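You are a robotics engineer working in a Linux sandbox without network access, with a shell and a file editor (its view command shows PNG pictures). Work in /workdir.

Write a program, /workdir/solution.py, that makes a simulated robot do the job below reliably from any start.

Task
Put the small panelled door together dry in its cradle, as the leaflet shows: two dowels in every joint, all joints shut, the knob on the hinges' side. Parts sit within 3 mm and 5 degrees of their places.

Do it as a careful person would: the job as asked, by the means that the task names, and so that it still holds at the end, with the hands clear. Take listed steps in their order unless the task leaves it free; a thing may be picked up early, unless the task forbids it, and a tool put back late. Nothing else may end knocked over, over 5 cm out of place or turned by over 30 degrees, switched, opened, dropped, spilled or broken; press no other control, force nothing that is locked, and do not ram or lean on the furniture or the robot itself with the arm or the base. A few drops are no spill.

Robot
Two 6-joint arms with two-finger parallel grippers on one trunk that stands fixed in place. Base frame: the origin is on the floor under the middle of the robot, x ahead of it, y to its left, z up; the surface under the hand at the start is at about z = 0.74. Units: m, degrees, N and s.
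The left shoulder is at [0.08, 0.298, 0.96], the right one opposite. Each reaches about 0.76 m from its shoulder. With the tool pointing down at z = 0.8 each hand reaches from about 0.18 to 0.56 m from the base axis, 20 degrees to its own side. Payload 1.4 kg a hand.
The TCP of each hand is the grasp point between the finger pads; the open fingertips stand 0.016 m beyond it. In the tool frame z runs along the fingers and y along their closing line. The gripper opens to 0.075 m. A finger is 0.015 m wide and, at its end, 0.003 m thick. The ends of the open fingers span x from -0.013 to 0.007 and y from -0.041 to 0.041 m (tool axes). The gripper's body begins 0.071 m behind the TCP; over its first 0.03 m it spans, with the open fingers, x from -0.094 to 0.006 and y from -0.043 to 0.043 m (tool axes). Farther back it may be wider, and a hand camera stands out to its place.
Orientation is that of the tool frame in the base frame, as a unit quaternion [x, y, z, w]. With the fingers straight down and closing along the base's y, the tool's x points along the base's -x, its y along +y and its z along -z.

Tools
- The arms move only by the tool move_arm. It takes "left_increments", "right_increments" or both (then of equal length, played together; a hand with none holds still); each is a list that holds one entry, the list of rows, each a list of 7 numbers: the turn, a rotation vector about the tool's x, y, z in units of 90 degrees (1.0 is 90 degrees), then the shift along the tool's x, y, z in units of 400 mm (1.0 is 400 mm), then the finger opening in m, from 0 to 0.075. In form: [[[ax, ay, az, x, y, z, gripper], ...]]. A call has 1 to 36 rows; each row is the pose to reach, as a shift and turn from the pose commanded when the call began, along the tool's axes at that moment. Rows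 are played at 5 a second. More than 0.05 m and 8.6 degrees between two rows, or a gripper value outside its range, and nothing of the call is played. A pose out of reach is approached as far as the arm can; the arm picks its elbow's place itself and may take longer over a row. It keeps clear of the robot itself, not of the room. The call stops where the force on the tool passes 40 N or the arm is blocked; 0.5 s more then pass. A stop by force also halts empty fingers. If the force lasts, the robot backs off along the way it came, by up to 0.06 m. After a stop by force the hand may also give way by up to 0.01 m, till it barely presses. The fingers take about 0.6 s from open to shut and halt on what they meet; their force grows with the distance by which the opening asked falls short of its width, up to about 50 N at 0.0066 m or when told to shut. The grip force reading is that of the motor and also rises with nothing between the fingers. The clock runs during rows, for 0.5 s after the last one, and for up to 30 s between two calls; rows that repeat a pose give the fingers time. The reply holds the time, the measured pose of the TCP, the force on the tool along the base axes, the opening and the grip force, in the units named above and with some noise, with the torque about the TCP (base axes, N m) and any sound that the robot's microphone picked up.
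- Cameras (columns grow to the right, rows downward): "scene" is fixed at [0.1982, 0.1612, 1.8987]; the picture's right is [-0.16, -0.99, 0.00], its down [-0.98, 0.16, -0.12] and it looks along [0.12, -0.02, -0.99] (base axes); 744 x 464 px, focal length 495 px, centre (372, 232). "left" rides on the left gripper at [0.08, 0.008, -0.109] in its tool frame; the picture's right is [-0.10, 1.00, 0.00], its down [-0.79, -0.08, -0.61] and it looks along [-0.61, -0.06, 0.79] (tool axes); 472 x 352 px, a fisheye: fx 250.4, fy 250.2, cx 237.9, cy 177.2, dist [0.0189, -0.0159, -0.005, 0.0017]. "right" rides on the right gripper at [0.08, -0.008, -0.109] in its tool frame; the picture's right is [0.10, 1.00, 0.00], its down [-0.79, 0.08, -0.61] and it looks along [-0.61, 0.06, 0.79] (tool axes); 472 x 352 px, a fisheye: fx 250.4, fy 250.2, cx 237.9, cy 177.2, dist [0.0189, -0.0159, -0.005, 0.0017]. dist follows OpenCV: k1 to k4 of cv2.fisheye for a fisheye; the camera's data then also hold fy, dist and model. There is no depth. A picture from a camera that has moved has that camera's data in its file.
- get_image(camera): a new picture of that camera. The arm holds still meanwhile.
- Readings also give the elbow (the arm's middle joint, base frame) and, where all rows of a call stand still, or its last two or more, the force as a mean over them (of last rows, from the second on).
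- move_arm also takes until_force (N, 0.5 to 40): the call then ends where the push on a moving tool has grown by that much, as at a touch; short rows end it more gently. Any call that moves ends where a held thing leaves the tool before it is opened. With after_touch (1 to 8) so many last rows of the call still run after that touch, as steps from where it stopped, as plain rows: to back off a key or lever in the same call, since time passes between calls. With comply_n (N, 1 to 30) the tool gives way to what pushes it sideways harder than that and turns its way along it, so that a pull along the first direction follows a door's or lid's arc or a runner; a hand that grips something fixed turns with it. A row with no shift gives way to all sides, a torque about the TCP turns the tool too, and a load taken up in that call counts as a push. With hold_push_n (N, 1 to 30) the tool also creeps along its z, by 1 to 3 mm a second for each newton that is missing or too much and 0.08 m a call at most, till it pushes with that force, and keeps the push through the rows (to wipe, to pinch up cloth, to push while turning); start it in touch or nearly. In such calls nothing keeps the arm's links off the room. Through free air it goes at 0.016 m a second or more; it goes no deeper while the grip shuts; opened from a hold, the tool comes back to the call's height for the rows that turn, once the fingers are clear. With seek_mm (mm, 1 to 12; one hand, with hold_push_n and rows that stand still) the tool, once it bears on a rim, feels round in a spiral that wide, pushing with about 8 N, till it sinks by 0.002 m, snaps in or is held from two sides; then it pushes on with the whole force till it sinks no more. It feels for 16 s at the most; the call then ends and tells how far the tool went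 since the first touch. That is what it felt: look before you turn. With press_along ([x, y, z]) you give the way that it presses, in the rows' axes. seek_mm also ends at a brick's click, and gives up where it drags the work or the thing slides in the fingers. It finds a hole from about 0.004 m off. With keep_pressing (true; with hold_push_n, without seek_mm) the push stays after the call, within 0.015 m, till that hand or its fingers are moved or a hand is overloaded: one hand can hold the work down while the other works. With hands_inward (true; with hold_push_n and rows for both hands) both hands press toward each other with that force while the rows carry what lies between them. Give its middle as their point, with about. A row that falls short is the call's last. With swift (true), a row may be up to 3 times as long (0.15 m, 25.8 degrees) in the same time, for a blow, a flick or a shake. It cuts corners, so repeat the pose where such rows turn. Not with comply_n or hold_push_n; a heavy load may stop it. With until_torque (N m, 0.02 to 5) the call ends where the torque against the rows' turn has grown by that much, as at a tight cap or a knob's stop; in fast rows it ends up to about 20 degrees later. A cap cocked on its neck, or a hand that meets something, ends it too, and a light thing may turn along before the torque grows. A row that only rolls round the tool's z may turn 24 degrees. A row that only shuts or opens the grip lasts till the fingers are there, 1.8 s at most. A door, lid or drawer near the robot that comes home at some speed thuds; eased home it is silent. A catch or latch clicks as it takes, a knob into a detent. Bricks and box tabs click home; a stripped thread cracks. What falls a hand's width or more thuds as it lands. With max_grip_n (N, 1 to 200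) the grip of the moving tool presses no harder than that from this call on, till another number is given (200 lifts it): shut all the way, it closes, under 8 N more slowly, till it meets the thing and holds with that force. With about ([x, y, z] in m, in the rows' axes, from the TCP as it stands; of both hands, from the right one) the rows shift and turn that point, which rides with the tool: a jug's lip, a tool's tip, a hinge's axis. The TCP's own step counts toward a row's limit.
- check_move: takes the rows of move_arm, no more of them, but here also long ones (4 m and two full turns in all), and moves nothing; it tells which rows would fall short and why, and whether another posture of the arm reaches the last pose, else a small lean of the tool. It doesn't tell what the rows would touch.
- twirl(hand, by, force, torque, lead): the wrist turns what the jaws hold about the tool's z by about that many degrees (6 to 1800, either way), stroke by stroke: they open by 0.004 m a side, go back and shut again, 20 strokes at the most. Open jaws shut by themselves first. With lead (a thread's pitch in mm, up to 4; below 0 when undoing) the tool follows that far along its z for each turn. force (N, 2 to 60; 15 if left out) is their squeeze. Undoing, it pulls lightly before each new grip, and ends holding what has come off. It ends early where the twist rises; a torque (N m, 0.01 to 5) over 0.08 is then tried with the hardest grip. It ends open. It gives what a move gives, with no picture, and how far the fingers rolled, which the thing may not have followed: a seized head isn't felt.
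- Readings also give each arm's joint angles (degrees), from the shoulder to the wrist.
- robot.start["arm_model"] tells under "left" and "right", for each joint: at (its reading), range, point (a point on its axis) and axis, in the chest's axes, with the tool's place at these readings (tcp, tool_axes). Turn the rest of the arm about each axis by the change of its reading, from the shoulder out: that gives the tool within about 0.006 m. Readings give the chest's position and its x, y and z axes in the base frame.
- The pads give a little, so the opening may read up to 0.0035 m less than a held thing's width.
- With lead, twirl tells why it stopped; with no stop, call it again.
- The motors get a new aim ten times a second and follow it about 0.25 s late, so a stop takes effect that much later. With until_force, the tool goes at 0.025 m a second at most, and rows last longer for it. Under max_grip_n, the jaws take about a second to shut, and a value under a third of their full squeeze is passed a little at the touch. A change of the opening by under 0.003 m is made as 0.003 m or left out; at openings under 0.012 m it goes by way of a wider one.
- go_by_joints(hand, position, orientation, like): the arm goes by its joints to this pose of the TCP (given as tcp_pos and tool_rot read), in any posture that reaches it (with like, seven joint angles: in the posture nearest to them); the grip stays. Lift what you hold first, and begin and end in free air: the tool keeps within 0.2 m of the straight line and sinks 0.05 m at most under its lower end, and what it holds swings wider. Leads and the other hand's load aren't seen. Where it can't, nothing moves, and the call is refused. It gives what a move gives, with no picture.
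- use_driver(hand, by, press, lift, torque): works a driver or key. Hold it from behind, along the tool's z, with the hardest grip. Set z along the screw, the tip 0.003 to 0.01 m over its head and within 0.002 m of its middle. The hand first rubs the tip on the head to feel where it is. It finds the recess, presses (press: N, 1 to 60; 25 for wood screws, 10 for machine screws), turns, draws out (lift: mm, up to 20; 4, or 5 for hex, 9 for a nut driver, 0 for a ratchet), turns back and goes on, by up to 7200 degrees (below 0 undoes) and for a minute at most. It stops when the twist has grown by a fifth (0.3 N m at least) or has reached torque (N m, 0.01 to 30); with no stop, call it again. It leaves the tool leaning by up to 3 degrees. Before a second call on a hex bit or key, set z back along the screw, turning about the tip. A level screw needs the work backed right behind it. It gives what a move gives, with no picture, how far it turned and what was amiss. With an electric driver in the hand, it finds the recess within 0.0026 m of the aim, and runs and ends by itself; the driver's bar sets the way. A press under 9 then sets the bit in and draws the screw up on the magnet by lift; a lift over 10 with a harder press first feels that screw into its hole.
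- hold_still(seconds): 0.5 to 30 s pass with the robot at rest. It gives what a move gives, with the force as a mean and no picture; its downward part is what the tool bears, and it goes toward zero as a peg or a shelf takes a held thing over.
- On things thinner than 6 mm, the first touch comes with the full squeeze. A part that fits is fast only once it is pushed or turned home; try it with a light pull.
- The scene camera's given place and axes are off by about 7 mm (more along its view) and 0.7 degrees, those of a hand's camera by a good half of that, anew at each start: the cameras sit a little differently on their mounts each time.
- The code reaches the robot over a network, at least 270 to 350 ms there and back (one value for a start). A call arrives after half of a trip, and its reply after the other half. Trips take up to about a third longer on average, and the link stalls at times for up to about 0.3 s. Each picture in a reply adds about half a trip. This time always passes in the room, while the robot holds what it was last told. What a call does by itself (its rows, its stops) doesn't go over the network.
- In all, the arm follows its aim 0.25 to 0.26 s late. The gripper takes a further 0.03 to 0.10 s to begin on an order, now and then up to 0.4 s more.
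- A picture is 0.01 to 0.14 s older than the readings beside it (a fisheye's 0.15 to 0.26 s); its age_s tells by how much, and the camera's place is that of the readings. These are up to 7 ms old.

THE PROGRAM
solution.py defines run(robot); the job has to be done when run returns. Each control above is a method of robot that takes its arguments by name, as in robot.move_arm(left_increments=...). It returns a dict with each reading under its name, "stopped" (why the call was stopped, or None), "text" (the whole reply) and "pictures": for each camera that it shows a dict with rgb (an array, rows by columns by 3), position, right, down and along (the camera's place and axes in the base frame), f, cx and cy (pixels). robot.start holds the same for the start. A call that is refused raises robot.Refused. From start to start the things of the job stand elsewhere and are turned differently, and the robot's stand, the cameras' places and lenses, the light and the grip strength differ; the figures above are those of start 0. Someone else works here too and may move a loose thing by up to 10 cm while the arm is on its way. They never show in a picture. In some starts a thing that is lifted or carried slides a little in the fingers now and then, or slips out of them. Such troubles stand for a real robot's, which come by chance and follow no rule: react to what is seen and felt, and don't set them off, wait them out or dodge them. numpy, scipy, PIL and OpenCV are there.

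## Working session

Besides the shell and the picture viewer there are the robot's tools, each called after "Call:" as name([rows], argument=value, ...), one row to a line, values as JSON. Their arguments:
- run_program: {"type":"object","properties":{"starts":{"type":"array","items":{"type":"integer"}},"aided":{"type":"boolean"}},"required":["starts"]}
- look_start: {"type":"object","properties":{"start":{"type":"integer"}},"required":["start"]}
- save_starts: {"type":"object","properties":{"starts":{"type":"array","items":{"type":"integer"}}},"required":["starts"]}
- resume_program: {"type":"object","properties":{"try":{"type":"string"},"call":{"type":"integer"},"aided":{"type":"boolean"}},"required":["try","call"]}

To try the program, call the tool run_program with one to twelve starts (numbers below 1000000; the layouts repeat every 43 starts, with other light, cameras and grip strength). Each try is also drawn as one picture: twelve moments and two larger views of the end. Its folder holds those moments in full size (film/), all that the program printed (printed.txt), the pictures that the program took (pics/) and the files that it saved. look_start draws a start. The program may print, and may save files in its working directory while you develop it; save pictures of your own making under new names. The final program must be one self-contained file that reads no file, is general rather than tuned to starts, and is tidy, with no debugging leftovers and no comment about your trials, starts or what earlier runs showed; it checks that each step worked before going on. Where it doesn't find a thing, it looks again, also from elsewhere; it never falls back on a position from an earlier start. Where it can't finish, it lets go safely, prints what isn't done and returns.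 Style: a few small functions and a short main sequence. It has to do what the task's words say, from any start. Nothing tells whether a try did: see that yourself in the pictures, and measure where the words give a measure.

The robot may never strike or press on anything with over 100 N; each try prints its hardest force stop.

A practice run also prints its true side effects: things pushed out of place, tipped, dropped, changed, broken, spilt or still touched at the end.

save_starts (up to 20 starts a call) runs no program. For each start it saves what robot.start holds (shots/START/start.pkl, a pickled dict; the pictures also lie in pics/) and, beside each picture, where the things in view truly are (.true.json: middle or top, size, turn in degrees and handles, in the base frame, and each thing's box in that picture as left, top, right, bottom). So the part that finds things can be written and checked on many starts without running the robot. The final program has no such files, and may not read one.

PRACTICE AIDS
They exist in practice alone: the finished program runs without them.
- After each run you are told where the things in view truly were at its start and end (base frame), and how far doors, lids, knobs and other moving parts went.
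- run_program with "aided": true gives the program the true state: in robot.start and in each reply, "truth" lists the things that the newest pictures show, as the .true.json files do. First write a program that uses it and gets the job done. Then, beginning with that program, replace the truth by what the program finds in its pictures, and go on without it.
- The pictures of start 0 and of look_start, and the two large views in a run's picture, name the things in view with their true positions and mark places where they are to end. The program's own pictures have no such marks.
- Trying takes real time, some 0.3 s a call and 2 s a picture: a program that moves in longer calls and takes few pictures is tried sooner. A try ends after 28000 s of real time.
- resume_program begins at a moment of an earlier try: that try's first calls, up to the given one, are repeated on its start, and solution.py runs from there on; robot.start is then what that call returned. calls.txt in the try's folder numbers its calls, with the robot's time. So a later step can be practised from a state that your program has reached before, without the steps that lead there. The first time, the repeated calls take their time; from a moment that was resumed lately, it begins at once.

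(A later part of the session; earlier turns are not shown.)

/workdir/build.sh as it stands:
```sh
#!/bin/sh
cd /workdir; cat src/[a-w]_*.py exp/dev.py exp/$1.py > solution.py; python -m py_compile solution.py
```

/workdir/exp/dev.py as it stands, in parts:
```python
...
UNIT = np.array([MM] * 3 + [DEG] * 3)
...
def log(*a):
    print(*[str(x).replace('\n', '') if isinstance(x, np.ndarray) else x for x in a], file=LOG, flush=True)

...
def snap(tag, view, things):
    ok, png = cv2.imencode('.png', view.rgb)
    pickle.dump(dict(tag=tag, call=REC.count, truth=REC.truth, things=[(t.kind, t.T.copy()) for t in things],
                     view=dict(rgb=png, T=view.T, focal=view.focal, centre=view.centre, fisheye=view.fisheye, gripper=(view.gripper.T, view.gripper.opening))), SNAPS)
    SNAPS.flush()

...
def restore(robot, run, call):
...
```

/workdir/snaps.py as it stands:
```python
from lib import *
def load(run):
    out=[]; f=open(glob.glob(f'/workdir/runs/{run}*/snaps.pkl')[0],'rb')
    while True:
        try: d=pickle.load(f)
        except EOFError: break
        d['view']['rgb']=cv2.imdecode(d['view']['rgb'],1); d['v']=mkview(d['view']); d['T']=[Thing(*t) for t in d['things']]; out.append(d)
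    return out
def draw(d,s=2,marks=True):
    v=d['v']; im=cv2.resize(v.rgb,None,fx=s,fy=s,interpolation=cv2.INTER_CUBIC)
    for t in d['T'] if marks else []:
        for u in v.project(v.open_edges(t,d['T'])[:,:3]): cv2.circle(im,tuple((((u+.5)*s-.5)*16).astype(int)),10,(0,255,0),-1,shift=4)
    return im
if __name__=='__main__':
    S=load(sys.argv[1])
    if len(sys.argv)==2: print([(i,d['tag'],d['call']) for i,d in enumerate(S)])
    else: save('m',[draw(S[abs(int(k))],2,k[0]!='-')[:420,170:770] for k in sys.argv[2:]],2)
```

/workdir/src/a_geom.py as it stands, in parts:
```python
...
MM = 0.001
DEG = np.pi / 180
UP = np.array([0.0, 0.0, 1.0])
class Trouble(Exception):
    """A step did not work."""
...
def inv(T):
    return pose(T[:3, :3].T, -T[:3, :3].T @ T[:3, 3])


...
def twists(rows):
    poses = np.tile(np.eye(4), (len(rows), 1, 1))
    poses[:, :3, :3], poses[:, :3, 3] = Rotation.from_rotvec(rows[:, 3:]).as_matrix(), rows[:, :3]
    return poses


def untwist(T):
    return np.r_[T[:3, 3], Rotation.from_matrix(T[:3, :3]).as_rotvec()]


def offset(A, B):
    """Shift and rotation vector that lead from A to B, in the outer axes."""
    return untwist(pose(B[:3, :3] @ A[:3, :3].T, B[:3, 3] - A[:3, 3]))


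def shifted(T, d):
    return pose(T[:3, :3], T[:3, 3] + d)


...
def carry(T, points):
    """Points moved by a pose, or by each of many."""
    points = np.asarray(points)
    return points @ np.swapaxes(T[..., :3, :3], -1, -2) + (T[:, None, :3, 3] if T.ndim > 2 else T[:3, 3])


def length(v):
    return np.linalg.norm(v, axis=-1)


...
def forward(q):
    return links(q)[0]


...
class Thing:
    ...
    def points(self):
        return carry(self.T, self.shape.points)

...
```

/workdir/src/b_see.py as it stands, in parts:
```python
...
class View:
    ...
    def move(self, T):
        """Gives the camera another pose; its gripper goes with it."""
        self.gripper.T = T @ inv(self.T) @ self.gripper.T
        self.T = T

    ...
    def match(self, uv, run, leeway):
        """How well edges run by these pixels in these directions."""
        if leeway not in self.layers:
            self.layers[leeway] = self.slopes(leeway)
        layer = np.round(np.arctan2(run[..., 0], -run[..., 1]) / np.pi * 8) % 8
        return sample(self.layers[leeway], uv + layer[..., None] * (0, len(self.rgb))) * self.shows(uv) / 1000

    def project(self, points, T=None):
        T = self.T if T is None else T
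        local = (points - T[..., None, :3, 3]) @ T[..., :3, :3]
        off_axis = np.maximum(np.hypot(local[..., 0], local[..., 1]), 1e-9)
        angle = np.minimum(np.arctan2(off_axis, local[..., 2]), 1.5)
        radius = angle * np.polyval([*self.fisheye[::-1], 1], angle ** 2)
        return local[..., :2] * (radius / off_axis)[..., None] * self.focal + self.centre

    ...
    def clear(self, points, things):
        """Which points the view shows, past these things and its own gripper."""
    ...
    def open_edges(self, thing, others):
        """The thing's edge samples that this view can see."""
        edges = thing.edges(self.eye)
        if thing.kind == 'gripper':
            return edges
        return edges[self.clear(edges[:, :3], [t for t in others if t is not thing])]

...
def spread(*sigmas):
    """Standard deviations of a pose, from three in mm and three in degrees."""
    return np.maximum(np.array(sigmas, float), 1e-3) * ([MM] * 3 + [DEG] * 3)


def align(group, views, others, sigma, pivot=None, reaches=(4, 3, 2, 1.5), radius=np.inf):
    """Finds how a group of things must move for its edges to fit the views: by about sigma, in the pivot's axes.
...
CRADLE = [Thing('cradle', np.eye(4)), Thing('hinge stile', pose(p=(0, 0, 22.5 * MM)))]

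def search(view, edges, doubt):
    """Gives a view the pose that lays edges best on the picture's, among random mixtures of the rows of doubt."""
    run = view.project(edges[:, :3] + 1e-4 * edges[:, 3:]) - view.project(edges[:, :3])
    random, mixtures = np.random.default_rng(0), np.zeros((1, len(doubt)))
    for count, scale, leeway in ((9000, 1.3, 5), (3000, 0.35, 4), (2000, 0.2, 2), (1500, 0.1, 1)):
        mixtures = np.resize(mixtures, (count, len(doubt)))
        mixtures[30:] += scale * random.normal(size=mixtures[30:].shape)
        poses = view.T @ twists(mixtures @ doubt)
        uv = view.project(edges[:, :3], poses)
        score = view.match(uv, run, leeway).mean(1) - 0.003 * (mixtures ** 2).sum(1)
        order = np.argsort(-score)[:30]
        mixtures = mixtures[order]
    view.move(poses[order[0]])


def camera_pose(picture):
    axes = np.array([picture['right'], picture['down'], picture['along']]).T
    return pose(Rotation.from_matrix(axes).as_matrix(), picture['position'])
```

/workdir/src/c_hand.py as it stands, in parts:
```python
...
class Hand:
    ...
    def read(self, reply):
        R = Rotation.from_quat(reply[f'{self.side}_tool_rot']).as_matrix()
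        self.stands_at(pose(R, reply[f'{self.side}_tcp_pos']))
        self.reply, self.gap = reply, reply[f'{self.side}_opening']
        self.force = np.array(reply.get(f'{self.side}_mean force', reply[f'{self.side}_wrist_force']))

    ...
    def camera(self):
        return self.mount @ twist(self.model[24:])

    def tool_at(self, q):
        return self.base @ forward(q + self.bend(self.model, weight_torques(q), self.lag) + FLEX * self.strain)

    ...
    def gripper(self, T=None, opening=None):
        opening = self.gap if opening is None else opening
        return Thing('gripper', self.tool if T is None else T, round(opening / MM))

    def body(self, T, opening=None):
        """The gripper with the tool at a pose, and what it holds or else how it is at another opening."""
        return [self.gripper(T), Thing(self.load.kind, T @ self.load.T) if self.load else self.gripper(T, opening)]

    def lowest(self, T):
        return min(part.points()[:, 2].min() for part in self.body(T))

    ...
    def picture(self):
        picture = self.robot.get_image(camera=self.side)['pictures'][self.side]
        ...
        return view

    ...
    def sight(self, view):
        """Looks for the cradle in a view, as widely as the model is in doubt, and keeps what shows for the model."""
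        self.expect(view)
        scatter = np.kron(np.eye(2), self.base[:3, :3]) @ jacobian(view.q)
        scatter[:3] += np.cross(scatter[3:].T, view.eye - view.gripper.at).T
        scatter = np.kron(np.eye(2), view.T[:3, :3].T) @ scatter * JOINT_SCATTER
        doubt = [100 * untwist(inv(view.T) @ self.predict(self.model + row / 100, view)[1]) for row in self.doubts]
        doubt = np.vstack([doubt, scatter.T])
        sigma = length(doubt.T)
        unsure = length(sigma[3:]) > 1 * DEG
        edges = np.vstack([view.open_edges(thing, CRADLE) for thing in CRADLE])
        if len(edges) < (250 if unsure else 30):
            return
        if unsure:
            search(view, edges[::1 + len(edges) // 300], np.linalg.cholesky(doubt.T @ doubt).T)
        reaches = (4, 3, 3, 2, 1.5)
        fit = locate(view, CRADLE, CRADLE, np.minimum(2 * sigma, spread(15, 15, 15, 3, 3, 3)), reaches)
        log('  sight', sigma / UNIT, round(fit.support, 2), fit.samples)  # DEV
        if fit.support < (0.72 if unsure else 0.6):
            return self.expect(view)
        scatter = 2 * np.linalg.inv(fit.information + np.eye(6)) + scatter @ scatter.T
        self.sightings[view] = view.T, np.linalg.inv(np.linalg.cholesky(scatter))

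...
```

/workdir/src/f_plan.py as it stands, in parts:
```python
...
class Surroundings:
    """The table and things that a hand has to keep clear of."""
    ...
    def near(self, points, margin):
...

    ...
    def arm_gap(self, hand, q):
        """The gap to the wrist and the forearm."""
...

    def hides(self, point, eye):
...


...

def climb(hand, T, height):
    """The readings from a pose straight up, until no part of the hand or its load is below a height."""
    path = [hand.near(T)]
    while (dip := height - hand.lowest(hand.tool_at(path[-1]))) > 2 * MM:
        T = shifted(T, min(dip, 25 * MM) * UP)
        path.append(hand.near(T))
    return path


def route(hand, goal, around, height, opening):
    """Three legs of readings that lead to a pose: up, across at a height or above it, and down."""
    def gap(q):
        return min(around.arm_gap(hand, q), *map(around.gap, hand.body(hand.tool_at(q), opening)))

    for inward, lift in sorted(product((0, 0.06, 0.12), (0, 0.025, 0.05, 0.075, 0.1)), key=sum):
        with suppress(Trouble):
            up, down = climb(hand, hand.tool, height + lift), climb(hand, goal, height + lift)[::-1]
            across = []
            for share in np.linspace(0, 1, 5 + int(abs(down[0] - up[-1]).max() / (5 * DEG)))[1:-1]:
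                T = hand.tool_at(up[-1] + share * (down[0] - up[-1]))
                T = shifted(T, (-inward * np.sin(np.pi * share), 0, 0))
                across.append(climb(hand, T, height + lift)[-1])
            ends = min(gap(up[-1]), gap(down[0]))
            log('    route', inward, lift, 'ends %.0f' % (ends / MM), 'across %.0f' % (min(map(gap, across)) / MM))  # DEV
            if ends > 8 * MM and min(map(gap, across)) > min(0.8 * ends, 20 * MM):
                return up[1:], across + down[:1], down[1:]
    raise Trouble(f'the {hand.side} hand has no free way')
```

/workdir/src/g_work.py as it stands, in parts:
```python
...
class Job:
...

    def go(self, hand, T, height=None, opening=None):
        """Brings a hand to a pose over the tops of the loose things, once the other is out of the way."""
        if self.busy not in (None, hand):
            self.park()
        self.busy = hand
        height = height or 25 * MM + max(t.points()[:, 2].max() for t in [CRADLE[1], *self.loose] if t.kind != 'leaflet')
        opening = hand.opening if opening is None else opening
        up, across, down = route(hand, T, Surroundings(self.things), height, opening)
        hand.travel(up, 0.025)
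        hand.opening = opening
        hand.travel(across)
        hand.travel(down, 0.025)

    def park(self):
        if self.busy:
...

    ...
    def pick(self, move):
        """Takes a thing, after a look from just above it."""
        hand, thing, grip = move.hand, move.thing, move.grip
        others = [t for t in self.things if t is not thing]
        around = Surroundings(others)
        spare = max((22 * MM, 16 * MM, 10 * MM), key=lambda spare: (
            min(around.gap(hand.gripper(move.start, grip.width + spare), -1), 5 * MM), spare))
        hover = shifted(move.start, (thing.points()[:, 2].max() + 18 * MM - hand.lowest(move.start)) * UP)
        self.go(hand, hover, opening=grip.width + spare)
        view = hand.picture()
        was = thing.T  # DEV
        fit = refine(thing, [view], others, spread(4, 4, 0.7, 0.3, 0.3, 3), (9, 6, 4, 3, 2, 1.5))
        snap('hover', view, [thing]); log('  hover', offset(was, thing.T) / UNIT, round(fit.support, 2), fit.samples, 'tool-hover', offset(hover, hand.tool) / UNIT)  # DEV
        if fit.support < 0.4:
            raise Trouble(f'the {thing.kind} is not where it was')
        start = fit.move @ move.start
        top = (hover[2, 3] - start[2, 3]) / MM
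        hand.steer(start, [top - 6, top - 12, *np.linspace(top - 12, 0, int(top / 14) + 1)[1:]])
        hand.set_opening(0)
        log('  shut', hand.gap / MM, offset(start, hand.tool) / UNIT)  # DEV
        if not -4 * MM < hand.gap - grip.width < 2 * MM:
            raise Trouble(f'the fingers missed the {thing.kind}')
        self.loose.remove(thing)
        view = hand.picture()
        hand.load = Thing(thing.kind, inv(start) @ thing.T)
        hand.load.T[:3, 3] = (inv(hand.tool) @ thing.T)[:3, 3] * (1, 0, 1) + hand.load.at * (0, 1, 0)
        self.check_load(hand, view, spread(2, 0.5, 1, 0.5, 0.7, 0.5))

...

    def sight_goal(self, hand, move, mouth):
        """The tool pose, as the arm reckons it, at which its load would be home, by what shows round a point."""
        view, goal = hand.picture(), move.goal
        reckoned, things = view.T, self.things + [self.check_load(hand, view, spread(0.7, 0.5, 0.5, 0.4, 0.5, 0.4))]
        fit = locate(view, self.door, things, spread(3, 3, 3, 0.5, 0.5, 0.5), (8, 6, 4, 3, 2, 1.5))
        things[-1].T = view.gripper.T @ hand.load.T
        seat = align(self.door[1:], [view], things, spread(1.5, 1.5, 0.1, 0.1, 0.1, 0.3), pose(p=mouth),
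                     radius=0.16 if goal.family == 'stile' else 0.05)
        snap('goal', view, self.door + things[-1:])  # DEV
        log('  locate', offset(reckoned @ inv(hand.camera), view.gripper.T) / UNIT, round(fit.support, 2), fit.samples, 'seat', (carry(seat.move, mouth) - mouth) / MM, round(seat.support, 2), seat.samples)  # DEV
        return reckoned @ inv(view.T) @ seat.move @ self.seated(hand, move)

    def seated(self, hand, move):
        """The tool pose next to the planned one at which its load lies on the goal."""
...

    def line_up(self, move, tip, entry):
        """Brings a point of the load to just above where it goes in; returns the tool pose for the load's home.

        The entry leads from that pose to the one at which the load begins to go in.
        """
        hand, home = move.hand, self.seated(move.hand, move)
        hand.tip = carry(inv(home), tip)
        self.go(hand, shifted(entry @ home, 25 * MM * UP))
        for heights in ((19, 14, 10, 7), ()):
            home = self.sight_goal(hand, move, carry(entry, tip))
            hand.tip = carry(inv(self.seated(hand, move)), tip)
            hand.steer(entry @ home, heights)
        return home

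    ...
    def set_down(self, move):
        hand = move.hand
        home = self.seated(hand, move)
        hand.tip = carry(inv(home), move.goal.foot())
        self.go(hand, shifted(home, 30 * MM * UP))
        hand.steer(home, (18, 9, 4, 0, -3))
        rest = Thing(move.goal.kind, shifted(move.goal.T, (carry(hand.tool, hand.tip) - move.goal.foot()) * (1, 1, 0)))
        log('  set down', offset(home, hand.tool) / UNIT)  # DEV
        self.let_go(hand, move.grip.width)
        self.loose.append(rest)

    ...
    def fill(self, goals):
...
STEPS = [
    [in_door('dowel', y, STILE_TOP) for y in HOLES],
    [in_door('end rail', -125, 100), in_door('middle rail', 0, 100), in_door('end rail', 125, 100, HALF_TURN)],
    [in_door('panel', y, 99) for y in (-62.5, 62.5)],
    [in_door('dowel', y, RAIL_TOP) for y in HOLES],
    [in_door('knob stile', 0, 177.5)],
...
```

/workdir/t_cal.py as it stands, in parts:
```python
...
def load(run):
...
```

```bash
cd /workdir; grep -v -e route -e '^  File' runs/030_start0/log.txt | cut -c1-150 | head -40; python snaps.py 030
```

```text
MOVE @359 left panel [-181.2  342.3   64.5] yaw 111 pitch 24 -> [  0.  -62.5  99. ] yaw -90 pitch 24 cost 5.2
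  hover [ 0.2  2.7 -0.4  0.1 -0.7  0.2] 0.49 126 tool-hover [ 3.  -1.6  3.8  0.2 -0.4 -0.2]
      steer 59.970262851129434 [ 1.5 -1.1  1.2] [-0.4 -0.  -0.2  0.3  0.3  0.3]
      steer 53.970262851129434 [1.3 0.3 0.4] [-0.2  0.2 -0.4  0.3  0.2  0.4]
      steer 40.477697138347075 [-1.5  1.   0.6] [ 0.2 -0.2  0.1  0.   0.2 -0. ]
      steer 26.985131425564717 [-0.7  0.7  1.1] [ 0.1 -0.  -0.3  0.3  0.1 -0.1]
      steer 13.492565712782358 [ 0.1  0.7 -0.9] [ 0.2  0.2 -0.1 -0.2 -0.3 -0.4]
      steer 0.0 [-1.1 -0.5 -0.2] [ 0.2 -0.4  0.6 -0.5 -0.3 -0.5]
  shut 4.1000000000000005 [-0.9 -0.5 -1.3 -0.3 -0.  -0.3]
  load [-7.3 -0.7  1.9  0.3 -3.2 -0.2] 0.59 120
  load [ 0.2  0.2 -0.  -0.5  0.1  0.2] 0.47 115
  locate [ 1.   0.7  0.1 -0.   0.3  0.2] 0.83 299 seat [0.1 0.1 0. ] 0.91 55
      steer 19 [-1.8  2.  -3.3] [ 0.1  0.1  0.5 -0.   0.2  0. ]
      steer 14 [ 0.2  1.1 -2.1] [ 0.1  0.6 -0.5  0.3  0.1 -0.1]
      steer 10 [-0.7 -0.2 -3.7] [ 0.   0.5  0.  -0.1 -0.1  0.3]
      steer 7 [-1.  -0.9 -1.4] [-0.1  0.5 -0.6  0.6 -0.1 -0.2]
  load [ 0.2  0.1 -0.   0.1  0.2 -0.3] 0.5 115
  locate [ 0.6  1.  -0.2 -0.   0.4  0.2] 0.85 289 seat [ 0.1  0.2 -0. ] 0.8 55
      steer 5 [-0.6 -0.2 -1.6] [-0.1  0.3 -0.1  0.1  0.2  0.2]
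      steer 3.5 [ 0.3 -0.7 -0.1] [-0.1  0.   0.  -0.2  0.   0.2]
      steer 2 [-0.3 -0.2 -0.3] [-0.1 -0.   0.1 -0.1  0.1  0.2]
  thread [[ 0.5 -2.9 -0.3] [ 0.1 -2.2 10.1]] [-7.  -3.7 -0.1] [ 1.8 -0.3  3.9]
  thread [[ 1.  -2.9 -0.3] [ 0.3 -2.2 10.3]] [-7.  -3.7 -0.2] [ 3.5 -0.2  2.3]
  thread [[ 2.9 -3.  -0.3] [ 2.  -2.4 10.3]] [-7.  -3.9 -0.4] [ 1.9 -0.4  2.1]
  thread [[ 6.3 -3.4 -0.1] [ 5.2 -2.8 10.6]] [-7.2 -4.3 -0.4] [2.8 0.3 2.7]
  thread [[ 5.1 -3.3 -0.3] [ 4.1 -2.6 10.4]] [-7.1 -4.2 -0.4] [1.6 0.  2.4]
Traceback (most recent call last):
<run_path>.Trouble: the panel does not go in

[(0, 'hover', 363), (1, 'load', 371), (2, 'load', 375), (3, 'goal', 375), (4, 'load', 380), (5, 'goal', 380)]
```

```bash
cd /workdir; sed -i 's/\[:420,170:770\]/[:480,270:670]/; s/for k in sys.argv\[2:\]\],2)/for k in sys.argv[2:]],3)/' snaps.py; python snaps.py 030 0 -1 1 3 -5 5
```

```text
(no output)
```

View /workdir/v/m.png

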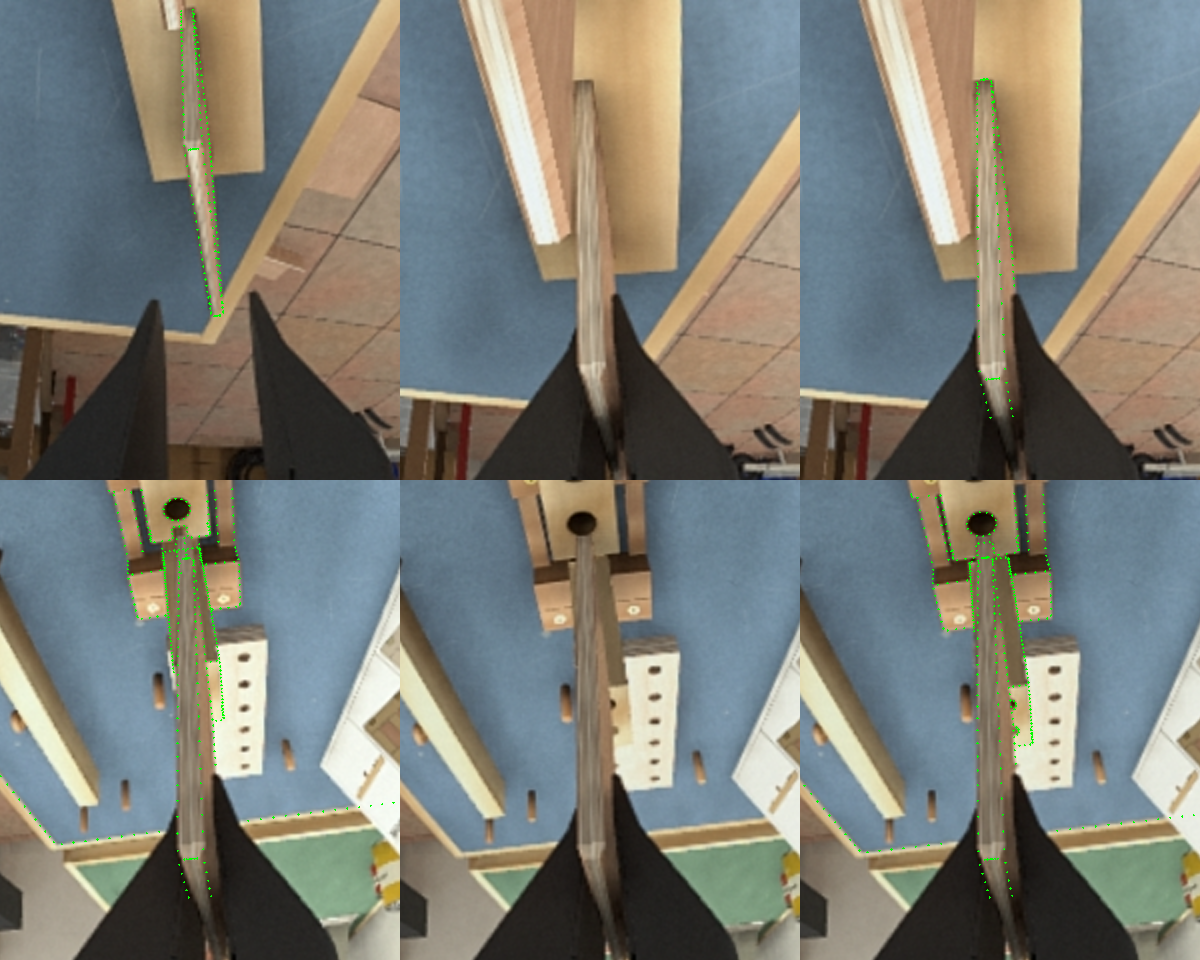

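```bash
cd /workdir; python - <<'EOF'
p='src/b_see.py'; s=open(p).read()
a=s.index('def search(view, edges, doubt):'); b=s.index('def camera_pose')
s=s[:a]+'''def search(view, edges, pivot, doubt):
    """The move that lays edges best on a picture's, among random mixtures of the rows of doubt in the pivot's axes."""
    edges = edges[::1 + len(edges) // 300]
    run = view.project(edges[:, :3] + 1e-4 * edges[:, 3:]) - view.project(edges[:, :3])
    random, mixtures = np.random.default_rng(0), np.zeros((1, len(doubt)))
    for count, scale, leeway in ((1500, 1.3, 5), (500, 0.35, 4), (350, 0.2, 2), (250, 0.1, 1)):
        mixtures = np.resize(mixtures, (count * len(doubt), len(doubt)))
        mixtures[30:] += scale * random.normal(size=mixtures[30:].shape)
        moves = pivot @ twists(mixtures @ doubt) @ inv(pivot)
        score = view.match(view.project(carry(moves, edges[:, :3])), run, leeway).mean(1) - 0.003 * (mixtures ** 2).sum(1)
        order = np.argsort(-score)[:30]
        mixtures = mixtures[order]
    return moves[order[0]]


'''+s[b:]
open(p,'w').write(s)
p='src/c_hand.py'; s=open(p).read()
s=s.replace("            search(view, edges[::1 + len(edges) // 300], np.linalg.cholesky(doubt.T @ doubt).T)","            view.move(inv(search(view, edges, view.T, np.linalg.cholesky(doubt.T @ doubt).T)) @ view.T)")
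open(p,'w').write(s)

p='src/g_work.py'; s=open(p).read()
a=s.index('        self.check_load(hand, view, spread(2, 0.5'); b=s.index('    def sight_goal(')
s=s[:a]+'''        self.check_load(hand, view, spread(1, 0.5, 0.7, 0.5, 0.3, 0.5))

    def check_load(self, hand, view, sigma, reaches=(4, 3, 2, 1.5)):
        """Notes how the thing sits in the fingers; returns how well the view bears that out."""
        held = Thing(hand.load.kind, view.gripper.T @ hand.load.T)
        fit = align([held], [view], self.things, sigma, view.gripper.T, reaches)
        held.T = fit.move @ held.T
        snap('load', view, [held]); log('  load', offset(hand.load.T, inv(view.gripper.T) @ held.T) / UNIT, round(fit.support, 2), fit.samples)  # DEV
        hand.load.T = inv(view.gripper.T) @ held.T
        return fit.support

    def inspect(self, hand, T):
        """Stops beside a pose where bare table shows behind the load's tip, and looks how the load sits."""
        around, T = Surroundings(self.things), shifted(T, max(0, self.ceiling() - hand.lowest(T)) * UP)

        def cluttered(T):
            tip, eye = carry(T, hand.tip), carry(T, hand.camera[:3, 3])
            behind = tip + (tip - eye) * tip[2] / (eye - tip)[2]
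            return sum(around.hides(behind + np.array([x, y, 1]) * MM, tip) for x in (-12, 12) for y in (-25, 0, 25))

        self.go(hand, min((shifted(T, (x * MM, y * MM, 0)) for x in (-70, -95, -120) for y in (0, -40, 40)), key=cluttered))
        view = hand.picture()
        edges = view.open_edges(Thing(hand.load.kind, view.gripper.T @ hand.load.T), [])
        slide = search(view, edges, view.gripper.T, np.diag(spread(3, 0, 3, 0, 3, 0))[[0, 2, 4]])
        log('  slide', untwist(inv(view.gripper.T) @ slide @ view.gripper.T) / UNIT)  # DEV
        hand.load.T = inv(view.gripper.T) @ slide @ view.gripper.T @ hand.load.T
        self.check_load(hand, view, spread(1, 0.5, 1, 0.4, 1, 0.4))

'''+s[b:]
s=s.replace('''        reckoned, things = view.T, self.things + [self.check_load(hand, view, spread(0.7, 0.5, 0.5, 0.4, 0.5, 0.4))]
''','''        self.check_load(hand, view, spread(0.3, 0.3, 0.3, 0.2, 0.2, 0.2), (2, 1.5))
        reckoned, things = view.T, self.things + hand.body(view.gripper.T)[1:]
''')
s=s.replace('''        hand, home = move.hand, self.seated(move.hand, move)
        hand.tip = carry(inv(home), tip)
        self.go(hand, shifted(entry @ home, 25 * MM * UP))
''','''        hand = move.hand
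        for visit in (self.inspect, self.go):
            home = self.seated(hand, move)
            hand.tip = carry(inv(home), tip)
            visit(hand, shifted(entry @ home, 25 * MM * UP))
''')
s=s.replace('''        height = height or 25 * MM + max(t.points()[:, 2].max() for t in [CRADLE[1], *self.loose] if t.kind != 'leaflet')
''','')
s=s.replace("Surroundings(self.things), height, opening)","Surroundings(self.things), height or self.ceiling(), opening)")
s=s.replace('''    def go(self, hand, T, height=None''','''    def ceiling(self):
        """The height at which the hands pass over the loose things."""
        return 25 * MM + max(t.points()[:, 2].max() for t in [CRADLE[1], *self.loose] if t.kind != 'leaflet')

    def go(self, hand, T, height=None''')
open(p,'w').write(s)
EOF
sed -i 's/grep -v -e/grep -v -e "^    ~" -e/' L; ./build.sh f1
```

```text
(no output)
```

Call:
resume_program(try="026_start0", call=359, aided=true)

```text
start 0: the program ran to its end; ended at 878 s after 83 calls; force stops 0; side effects: none; picture: runs/031_start0/film.png
truly, at the start (base frame, m): knob stile middle [0.335, -0.048, 0.762], turned -89.0 degrees; end rail middle [0.374, 0.313, 0.795], turned -98.0 degrees; twin-grooved rail middle [0.335, 0.171, 0.795], turned 97.0 degrees; end rail middle [0.413, 0.66, 0.795], turned -166.0 degrees; plywood door panel middle [0.315, 0.563, 0.806], turned -69.0 degrees; plywood door panel middle [0.357, 0.45, 0.806], turned -69.0 degrees; fluted dowel middle [0.255, 0.01, 0.76], turned 90.0 degrees; fluted dowel middle [0.267, 0.124, 0.76], turned 43.0 degrees; fluted dowel middle [0.36, 0.123, 0.76], turned -177.0 degrees; fluted dowel middle [0.588, -0.182, 0.76], turned 179.0 degrees; fluted dowel middle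 [0.458, -0.045, 0.76], turned 120.0 degrees; fluted dowel middle [0.395, 0.084, 0.76], turned -167.0 degrees; fluted dowel middle [0.375, 0.195, 0.76], turned -150.0 degrees; fluted dowel middle [0.265, 0.047, 0.76], turned 160.0 degrees; fluted dowel middle [0.42, 0.004, 0.76], turned 122.0 degrees; fluted dowel middle [0.32, -0.271, 0.76], turned -129.0 degrees
truly, at the end (base frame, m): knob stile middle [0.335, -0.048, 0.762], turned -89.0 degrees; end rail middle [0.495, 0.344, 0.84], turned -90.0 degrees; twin-grooved rail middle [0.495, 0.22, 0.84], turned 90.0 degrees; end rail middle [0.494, 0.095, 0.84], turned 89.0 degrees; plywood door panel middle [0.495, 0.158, 0.839], turned 90.0 degrees; plywood door panel middle [0.495, 0.282, 0.839], turned 90.0 degrees; fluted dowel middle [0.36, 0.123, 0.76], turned -177.0 degrees; fluted dowel middle [0.588, -0.182, 0.76], turned 179.0 degrees; fluted dowel middle [0.458, -0.045, 0.76], turned 120.0 degrees; fluted dowel middle [0.375, 0.195, 0.76], turned -150.0 degrees; fluted dowel middle [0.32, -0.271, 0.76], turned -129.0 degrees; fluted dowel middle [0.388, -0.226, 0.76], turned -106.0 degrees; slotted block middle [0.334, 0.506, 0.754], turned -68.0 degrees; wide top board middle [0.317, -0.677, 0.764], turned -90.0 degrees; narrow top board middle [0.317, -0.781, 0.764], turned -90.0 degrees; long board rest middle [0.317, -0.775, 0.75], turned -90.0 degrees
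```

```bash
cd /workdir; ./L 031 | grep -v steer; python snaps.py 031
```

```text
MOVE @359 left panel [-181.2  342.3   64.5] yaw 111 pitch 24 -> [  0.  -62.5  99. ] yaw -90 pitch 24 cost 5.2
  hover [ 0.7  0.3 -0.2  0.2 -0.7  0.3] 0.44 127 tool-hover [ 3.3 -2.3  4.3  0.  -0.6 -0.3]
  shut 4.1000000000000005 [-0.9  0.3 -0.3 -0.1  0.1 -0. ]
  load [ 0.4 -0.1  0.4  0.5 -0.1 -0.2] 0.58 54
  slide [-1.2  0.  -0.5  0.  -1.6  0. ]
  load [ 0.2  0.1 -0.1 -0.4  0.2  0.1] 0.74 119
  load [ 0. -0. -0. -0.  0.  0.] 0.68 119
  locate [ 1.4  1.5  0.4 -0.   0.3  0.2] 0.86 273 seat [0.3 0.  0. ] 0.82 34
  load [-0.1  0.   0.   0.  -0.   0. ] 0.68 119
  locate [ 1.1  1.2 -0.6 -0.   0.4  0.2] 0.85 277 seat [ 0.1  0.1 -0. ] 0.92 48
  thread [[-0.2 -3.  -8. ] [-0.4 -2.3  2.5]] [-7.  -2.8  0. ] [ 1.3 -0.6  0.2]
  thread [[ 0.5  0.2 -4.5] [ 0.2  0.7  5.4]] [-6.6 -2.7 -0.1] [-2.6 -0.3 -0.5]
  thread [[-0.7  2.3 -7.6] [-1.1  2.4 -4. ]] [-2.4 -2.5 -0.2] [-1.1  0.  -0.1]
  thread [[  0.4  -0.6 -24.5] [  0.4  -0.6 -23.6]] [-0.6 -0.3 -0. ] [-1.1  0.6 -0.8]
  thread [[ -0.1  -0.6 -58.9] [  0.1  -0.6 -58.2]] [-0.5  0.2  0.1] [ 1.3 -0.2  0.2]
  thread [[  0.1  -0.5 -86.6] [  0.4  -0.4 -85.9]] [-0.5  0.   0.2] [ 0.4 -0.7  0.6]
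  thread [[   0.4   -1.2 -112.8] [   0.5   -1.2 -111.9]] [-0.6 -0.2  0.1] [ 0.8 -0.2  0.8]
  thread [[   0.3   -1.1 -114.6] [   0.3   -1.1 -113.7]] [-0.6 -0.2  0. ] [-1.7  0.   0.2]
== checkpoint 400 t=796
MOVE @400 left panel [-138.1  230.4   64.6] yaw 111 pitch 8 -> [ 0.  62.5 99. ] yaw -90 pitch 8 cost 7.2
  hover [ 0.2 -0.8 -0.1  0.  -0.2  1.3] 0.46 135 tool-hover [ 1.4 -1.   3.2 -0.1 -0.4 -0.2]
  shut 4.1000000000000005 [-0.7  0.9 -0.3 -0.  -0.2  0.1]
  load [ 0.3 -0.2  0.3  0.6 -0.   0.1] 0.71 69
  slide [-1.3  0.   0.8  0.  -1.2 -0. ]
  load [ 0.2  0.  -0.2 -0.5  0.2 -0.2] 0.72 108
  load [0.  0.1 0.  0.  0.  0.1] 0.58 107
  locate [ 0.5  0.6  0.6 -0.   0.3  0.2] 0.88 502 seat [ 0. -0.  0.] 0.92 98
  load [ 0.1 -0.   0.   0.   0.1 -0. ] 0.48 107
  locate [0.2 0.7 0.5 0.  0.3 0.2] 0.94 436 seat [ 0. -0. -0.] 0.9 99
  thread [[ -0.4  -3.1 -10. ] [ -0.8  -2.5   0.3]] [-6.9 -2.4 -0.1] [ 1.7 -0.5  0.3]
  thread [[-0.4 -1.2 -7.7] [-0.6 -0.6  2. ]] [-6.5 -2.3  0. ] [-1.6  0.5 -1. ]
  thread [[ -0.7   1.  -12.4] [ -1.1   1.   -9.1]] [-2.2 -1.8 -0.2] [-5.   0.  -2.3]
  thread [[ -1.3  -0.6 -29.7] [ -1.1  -0.6 -28.9]] [-0.5 -0.1  0.1] [-1.5 -0.6 -1.5]
  thread [[ -1.2  -1.7 -63.3] [ -1.   -1.6 -62.6]] [-0.5  0.4  0.1] [ 1.7 -0.4  0.2]
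  thread [[ -0.4  -1.7 -88.2] [ -0.2  -1.7 -87.4]] [-0.5  0.1  0.1] [ 0.5 -0.5 -0.1]
  thread [[  -0.2   -1.8 -116.4] [  -0.    -1.8 -115.6]] [-0.5 -0.1  0.1] [-0.5  0.6  2.4]
== checkpoint 440 t=869
[(0, 'hover', 363), (1, 'load', 371), (2, 'load', 374), (3, 'load', 376), (4, 'goal', 376), (5, 'load', 381), (6, 'goal', 381), (7, 'thread', 386), (8, 'thread', 388), (9, 'thread', 390), (10, 'thread', 392), (11, 'thread', 394), (12, 'thread', 396), (13, 'thread', 399), (14, 'hover', 404), (15, 'load', 412), (16, 'load', 415), (17, 'load', 417), (18, 'goal', 417), (19, 'load', 422), (20, 'goal', 422), (21, 'thread', 427), (22, 'thread', 429), (23, 'thread', 431), (24, 'thread', 433), (25, 'thread', 435), (26, 'thread', 437), (27, 'thread', 439)]
```

```bash
cd /workdir
cp -r src old/src_c5b; cat > exp/f1.py <<'EOF'

@guarded
def run(robot):
    job = restore(robot, '031_start0', 440)
    job.fill(STEPS[3])
    job.fill(STEPS[4])
    job.park()
EOF
./build.sh f1
```

```text
(no output)
```

Call:
resume_program(try="031_start0", call=440, aided=true)

```text
start 0: the program ran to its end; ended at 934 s after 35 calls; force stops 0; side effects: none; picture: runs/032_start0/film.png
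truly, at the start (base frame, m): knob stile middle [0.335, -0.048, 0.762], turned -89.0 degrees; end rail middle [0.374, 0.313, 0.795], turned -98.0 degrees; twin-grooved rail middle [0.335, 0.171, 0.795], turned 97.0 degrees; end rail middle [0.413, 0.66, 0.795], turned -166.0 degrees; plywood door panel middle [0.315, 0.563, 0.806], turned -69.0 degrees; plywood door panel middle [0.357, 0.45, 0.806], turned -69.0 degrees; fluted dowel middle [0.255, 0.01, 0.76], turned 90.0 degrees; fluted dowel middle [0.267, 0.124, 0.76], turned 43.0 degrees; fluted dowel middle [0.36, 0.123, 0.76], turned -177.0 degrees; fluted dowel middle [0.588, -0.182, 0.76], turned 179.0 degrees; fluted dowel middle [0.458, -0.045, 0.76], turned 120.0 degrees; fluted dowel middle [0.395, 0.084, 0.76], turned -167.0 degrees; fluted dowel middle [0.375, 0.195, 0.76], turned -150.0 degrees; fluted dowel middle [0.265, 0.047, 0.76], turned 160.0 degrees; fluted dowel middle [0.42, 0.004, 0.76], turned 122.0 degrees; fluted dowel middle [0.32, -0.271, 0.76], turned -129.0 degrees
truly, at the end (base frame, m): knob stile middle [0.335, -0.048, 0.762], turned -89.0 degrees; end rail middle [0.494, 0.345, 0.84], turned -90.0 degrees; twin-grooved rail middle [0.495, 0.22, 0.84], turned 90.0 degrees; end rail middle [0.495, 0.095, 0.84], turned 89.0 degrees; plywood door panel middle [0.495, 0.158, 0.839], turned 90.0 degrees; plywood door panel middle [0.495, 0.282, 0.839], turned 90.0 degrees; fluted dowel middle [0.588, -0.182, 0.76], turned 179.0 degrees; fluted dowel middle [0.458, -0.045, 0.76], turned 120.0 degrees; fluted dowel middle [0.494, 0.356, 0.894], turned -122.0 degrees; fluted dowel middle [0.32, -0.271, 0.76], turned -129.0 degrees; fluted dowel middle [0.388, -0.226, 0.76],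 turned -106.0 degrees; hinge stile middle [0.495, 0.22, 0.762], turned -90.0 degrees; slotted block middle [0.334, 0.506, 0.754], turned -68.0 degrees; wide top board middle [0.317, -0.677, 0.764], turned -90.0 degrees; narrow top board middle [0.317, -0.781, 0.764], turned -90.0 degrees; long board rest middle [0.317, -0.775, 0.75], turned -90.0 degrees
<run_path>.Trouble: the left hand has no free way
```

```bash
cd /workdir; ./L 032 | grep -v -e steer -e '^  load' | cut -c1-120 | head -120
```

```text
MOVE @440 left dowel [-120.1  -24.7   20. ] yaw -13 pitch 20 -> [  0. 136. 155.] yaw 15 pitch 20 cost 3.2
  hover [ 0.2 -0.3 -0.1  0.   0.   0.1] 0.85 48 tool-hover [ 1.7 -1.   2.5 -0.  -0.2 -0. ]
  shut 8.7 [-0.5  0.2 -1.4  0.   0.2 -0.1]
  slide [-0.7 -0.   0.8 -0.   0.   0. ]
  locate [ 0.8  0.8  0.5  0.  -0.1 -0.1] 0.7 663 seat [ 0.   0.1 -0. ] 0.87 129
  locate [ 0.4  0.8  0.5  0.1 -0.1 -0. ] 0.69 667 seat [-0.   0.1 -0. ] 0.77 119
  press 7 0 [-1.1  0.7 17. ] [0.2 0.5 0.1] [0.1 0.  5.4]
  press 13 0 [-1.5  0.9 13.1] [ 0.2  0.6 -0. ] [-0.4 -0.4 11. ]
  press 16 12 [-1.7  1.3  2.3] [ 0.2  1.5 -0.7] [ 0.8  0.8 11.9]
  press 19 12 [0.4 1.5 1.7] [ 0.4  0.1 -0.8] [-0.3  0.5 19.2]
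  press 22 12 [-2.1  2.   0.3] [ 0.2  0.5 -0.6] [ 0.5  0.7 21. ]
  press 25 12 [-2.   2.4 -0. ] [ 0.5  0.5 -0.6] [ 0.3 -0.2 24.6]
  press 8 0 [-0.4  2.   1.2] [ 0.3  0.1 -0.6] [0.5 0.  9.1]
  press 0 0 [-1.2  1.4  0.9] [ 0.2  0.3 -0.3] [-1.   0.  -0.1]
== checkpoint 475 t=933
MOVE @475 left dowel [ -37.6 -265.1   20.7] yaw -9 pitch 20 -> [   0. -136.  155.] yaw -30 pitch 20 cost 4.1
Traceback (most recent call last):
<run_path>.Trouble: the left hand has no free way
```

```bash
cd /workdir; python - <<'EOF'
p='src/f_plan.py'; s=open(p).read()
a=s.index('def climb(')
s=s[:a]+'''def route(hand, goal, around, height, opening):
    """Three legs of readings that lead to a pose: straight up, across at a height or over what is higher, and down."""
    def gap(q):
        return min(around.arm_gap(hand, q), *map(around.gap, hand.body(hand.tool_at(q), opening)))

    def rise(T, margin):
        """How far a pose must rise to be clear."""
        lift = max(0, height - hand.lowest(T))
        while gap(q := hand.near(shifted(T, lift * UP))) < margin or hand.lowest(hand.tool_at(q)) < height - 3 * MM:
            lift += 10 * MM
        return lift

    def climb(T, lift):
        return [hand.near(shifted(T, z * UP)) for z in np.linspace(0, lift, 2 + int(lift / (20 * MM)))]

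    ends, ways = (hand.tool, goal), []
    lifts = np.array([rise(T, 12 * MM) for T in ends])
    first, last = (hand.near(shifted(T, lift * UP)) for T, lift in zip(ends, lifts))
    shares = np.linspace(0, 1, 4 + int(abs(last - first).max() / (4 * DEG)))
    for inward in (0, 0.06, 0.12, 0.18):
        with suppress(Trouble):
            poses = [shifted(hand.tool_at(first + share * (last - first)), (-inward * np.sin(np.pi * share), 0, 0))
                     for share in shares]
            more = np.r_[0, [rise(T, 20 * MM if abs(last - first).max() > 8 * DEG else 10 * MM) for T in poses[1:-1]], 0]
            more = ndimage.maximum_filter1d(more, 3)
            across = np.array([hand.near(shifted(T, lift * UP)) for T, lift in zip(poses, more)])
            least = min(map(gap, np.vstack([across, (across[1:] + across[:-1]) / 2])))
            log('    route', inward, lifts / MM, more / MM, 'least %.0f' % (least / MM))  # DEV
            if least > 8 * MM and min(length(forward(q)[:2, 3]) for q in across) > 0.13:
                ways.append((more.max() + inward / 2, more[[0, -1]] + lifts, across))
                if more.max() < 35 * MM:
                    break
    if not ways:
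        raise Trouble(f'the {hand.side} hand has no free way')
    _, lifts, across = min(ways, key=lambda way: way[0])
    up, down = (climb(T, lift) if lift > MM else [] for T, lift in zip(ends, lifts))
    return up[1:], list(across[1:]), down[-2::-1]
'''
open(p,'w').write(s)
EOF
sed -i "s/'031_start0', 440/'032_start0', 475/" exp/f1.py; ./build.sh f1
```

```text
(no output)
```

Call:
resume_program(try="032_start0", call=475, aided=true)

```text
start 0: the program ran to its end; ended at 1552 s after 368 calls; force stops 0; side effects: door knob stile is still touched; picture: runs/033_start0/film.png
truly, at the start (base frame, m): knob stile middle [0.335, -0.048, 0.762], turned -89.0 degrees; end rail middle [0.374, 0.313, 0.795], turned -98.0 degrees; twin-grooved rail middle [0.335, 0.171, 0.795], turned 97.0 degrees; end rail middle [0.413, 0.66, 0.795], turned -166.0 degrees; plywood door panel middle [0.315, 0.563, 0.806], turned -69.0 degrees; plywood door panel middle [0.357, 0.45, 0.806], turned -69.0 degrees; fluted dowel middle [0.255, 0.01, 0.76], turned 90.0 degrees; fluted dowel middle [0.267, 0.124, 0.76], turned 43.0 degrees; fluted dowel middle [0.36, 0.123, 0.76], turned -177.0 degrees; fluted dowel middle [0.588, -0.182, 0.76], turned 179.0 degrees; fluted dowel middle [0.458, -0.045, 0.76], turned 120.0 degrees; fluted dowel middle [0.395, 0.084, 0.76], turned -167.0 degrees; fluted dowel middle [0.375, 0.195, 0.76], turned -150.0 degrees; fluted dowel middle [0.265, 0.047, 0.76], turned 160.0 degrees; fluted dowel middle [0.42, 0.004, 0.76], turned 122.0 degrees; fluted dowel middle [0.32, -0.271, 0.76], turned -129.0 degrees
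truly, at the end (base frame, m): knob stile middle [0.484, 0.207, 0.939], turned -90.0 degrees; end rail middle [0.494, 0.345, 0.84], turned -89.0 degrees; twin-grooved rail middle [0.494, 0.221, 0.84], turned 90.0 degrees; end rail middle [0.494, 0.096, 0.84], turned 90.0 degrees; plywood door panel middle [0.494, 0.159, 0.839], turned 90.0 degrees; plywood door panel middle [0.495, 0.283, 0.839], turned 90.0 degrees; hinge stile middle [0.495, 0.22, 0.762], turned -90.0 degrees; wide top board middle [0.317, -0.677, 0.764], turned -90.0 degrees; slotted block middle [0.334, 0.506, 0.754], turned -68.0 degrees; dowel holder middle [0.515, -0.105, 0.751], turned -90.0 degrees; leaflet middle [0.758, -0.043, 0.873], turned -97.0 degrees; narrow top board middle [0.317, -0.781, 0.764], turned -90.0 degrees; long board rest middle [0.317, -0.775, 0.75], turned -90.0 degrees; shelf board middle [0.435, -0.7, 0.763], turned -90.0 degrees
<run_path>.Trouble: the knob stile does not go in
```

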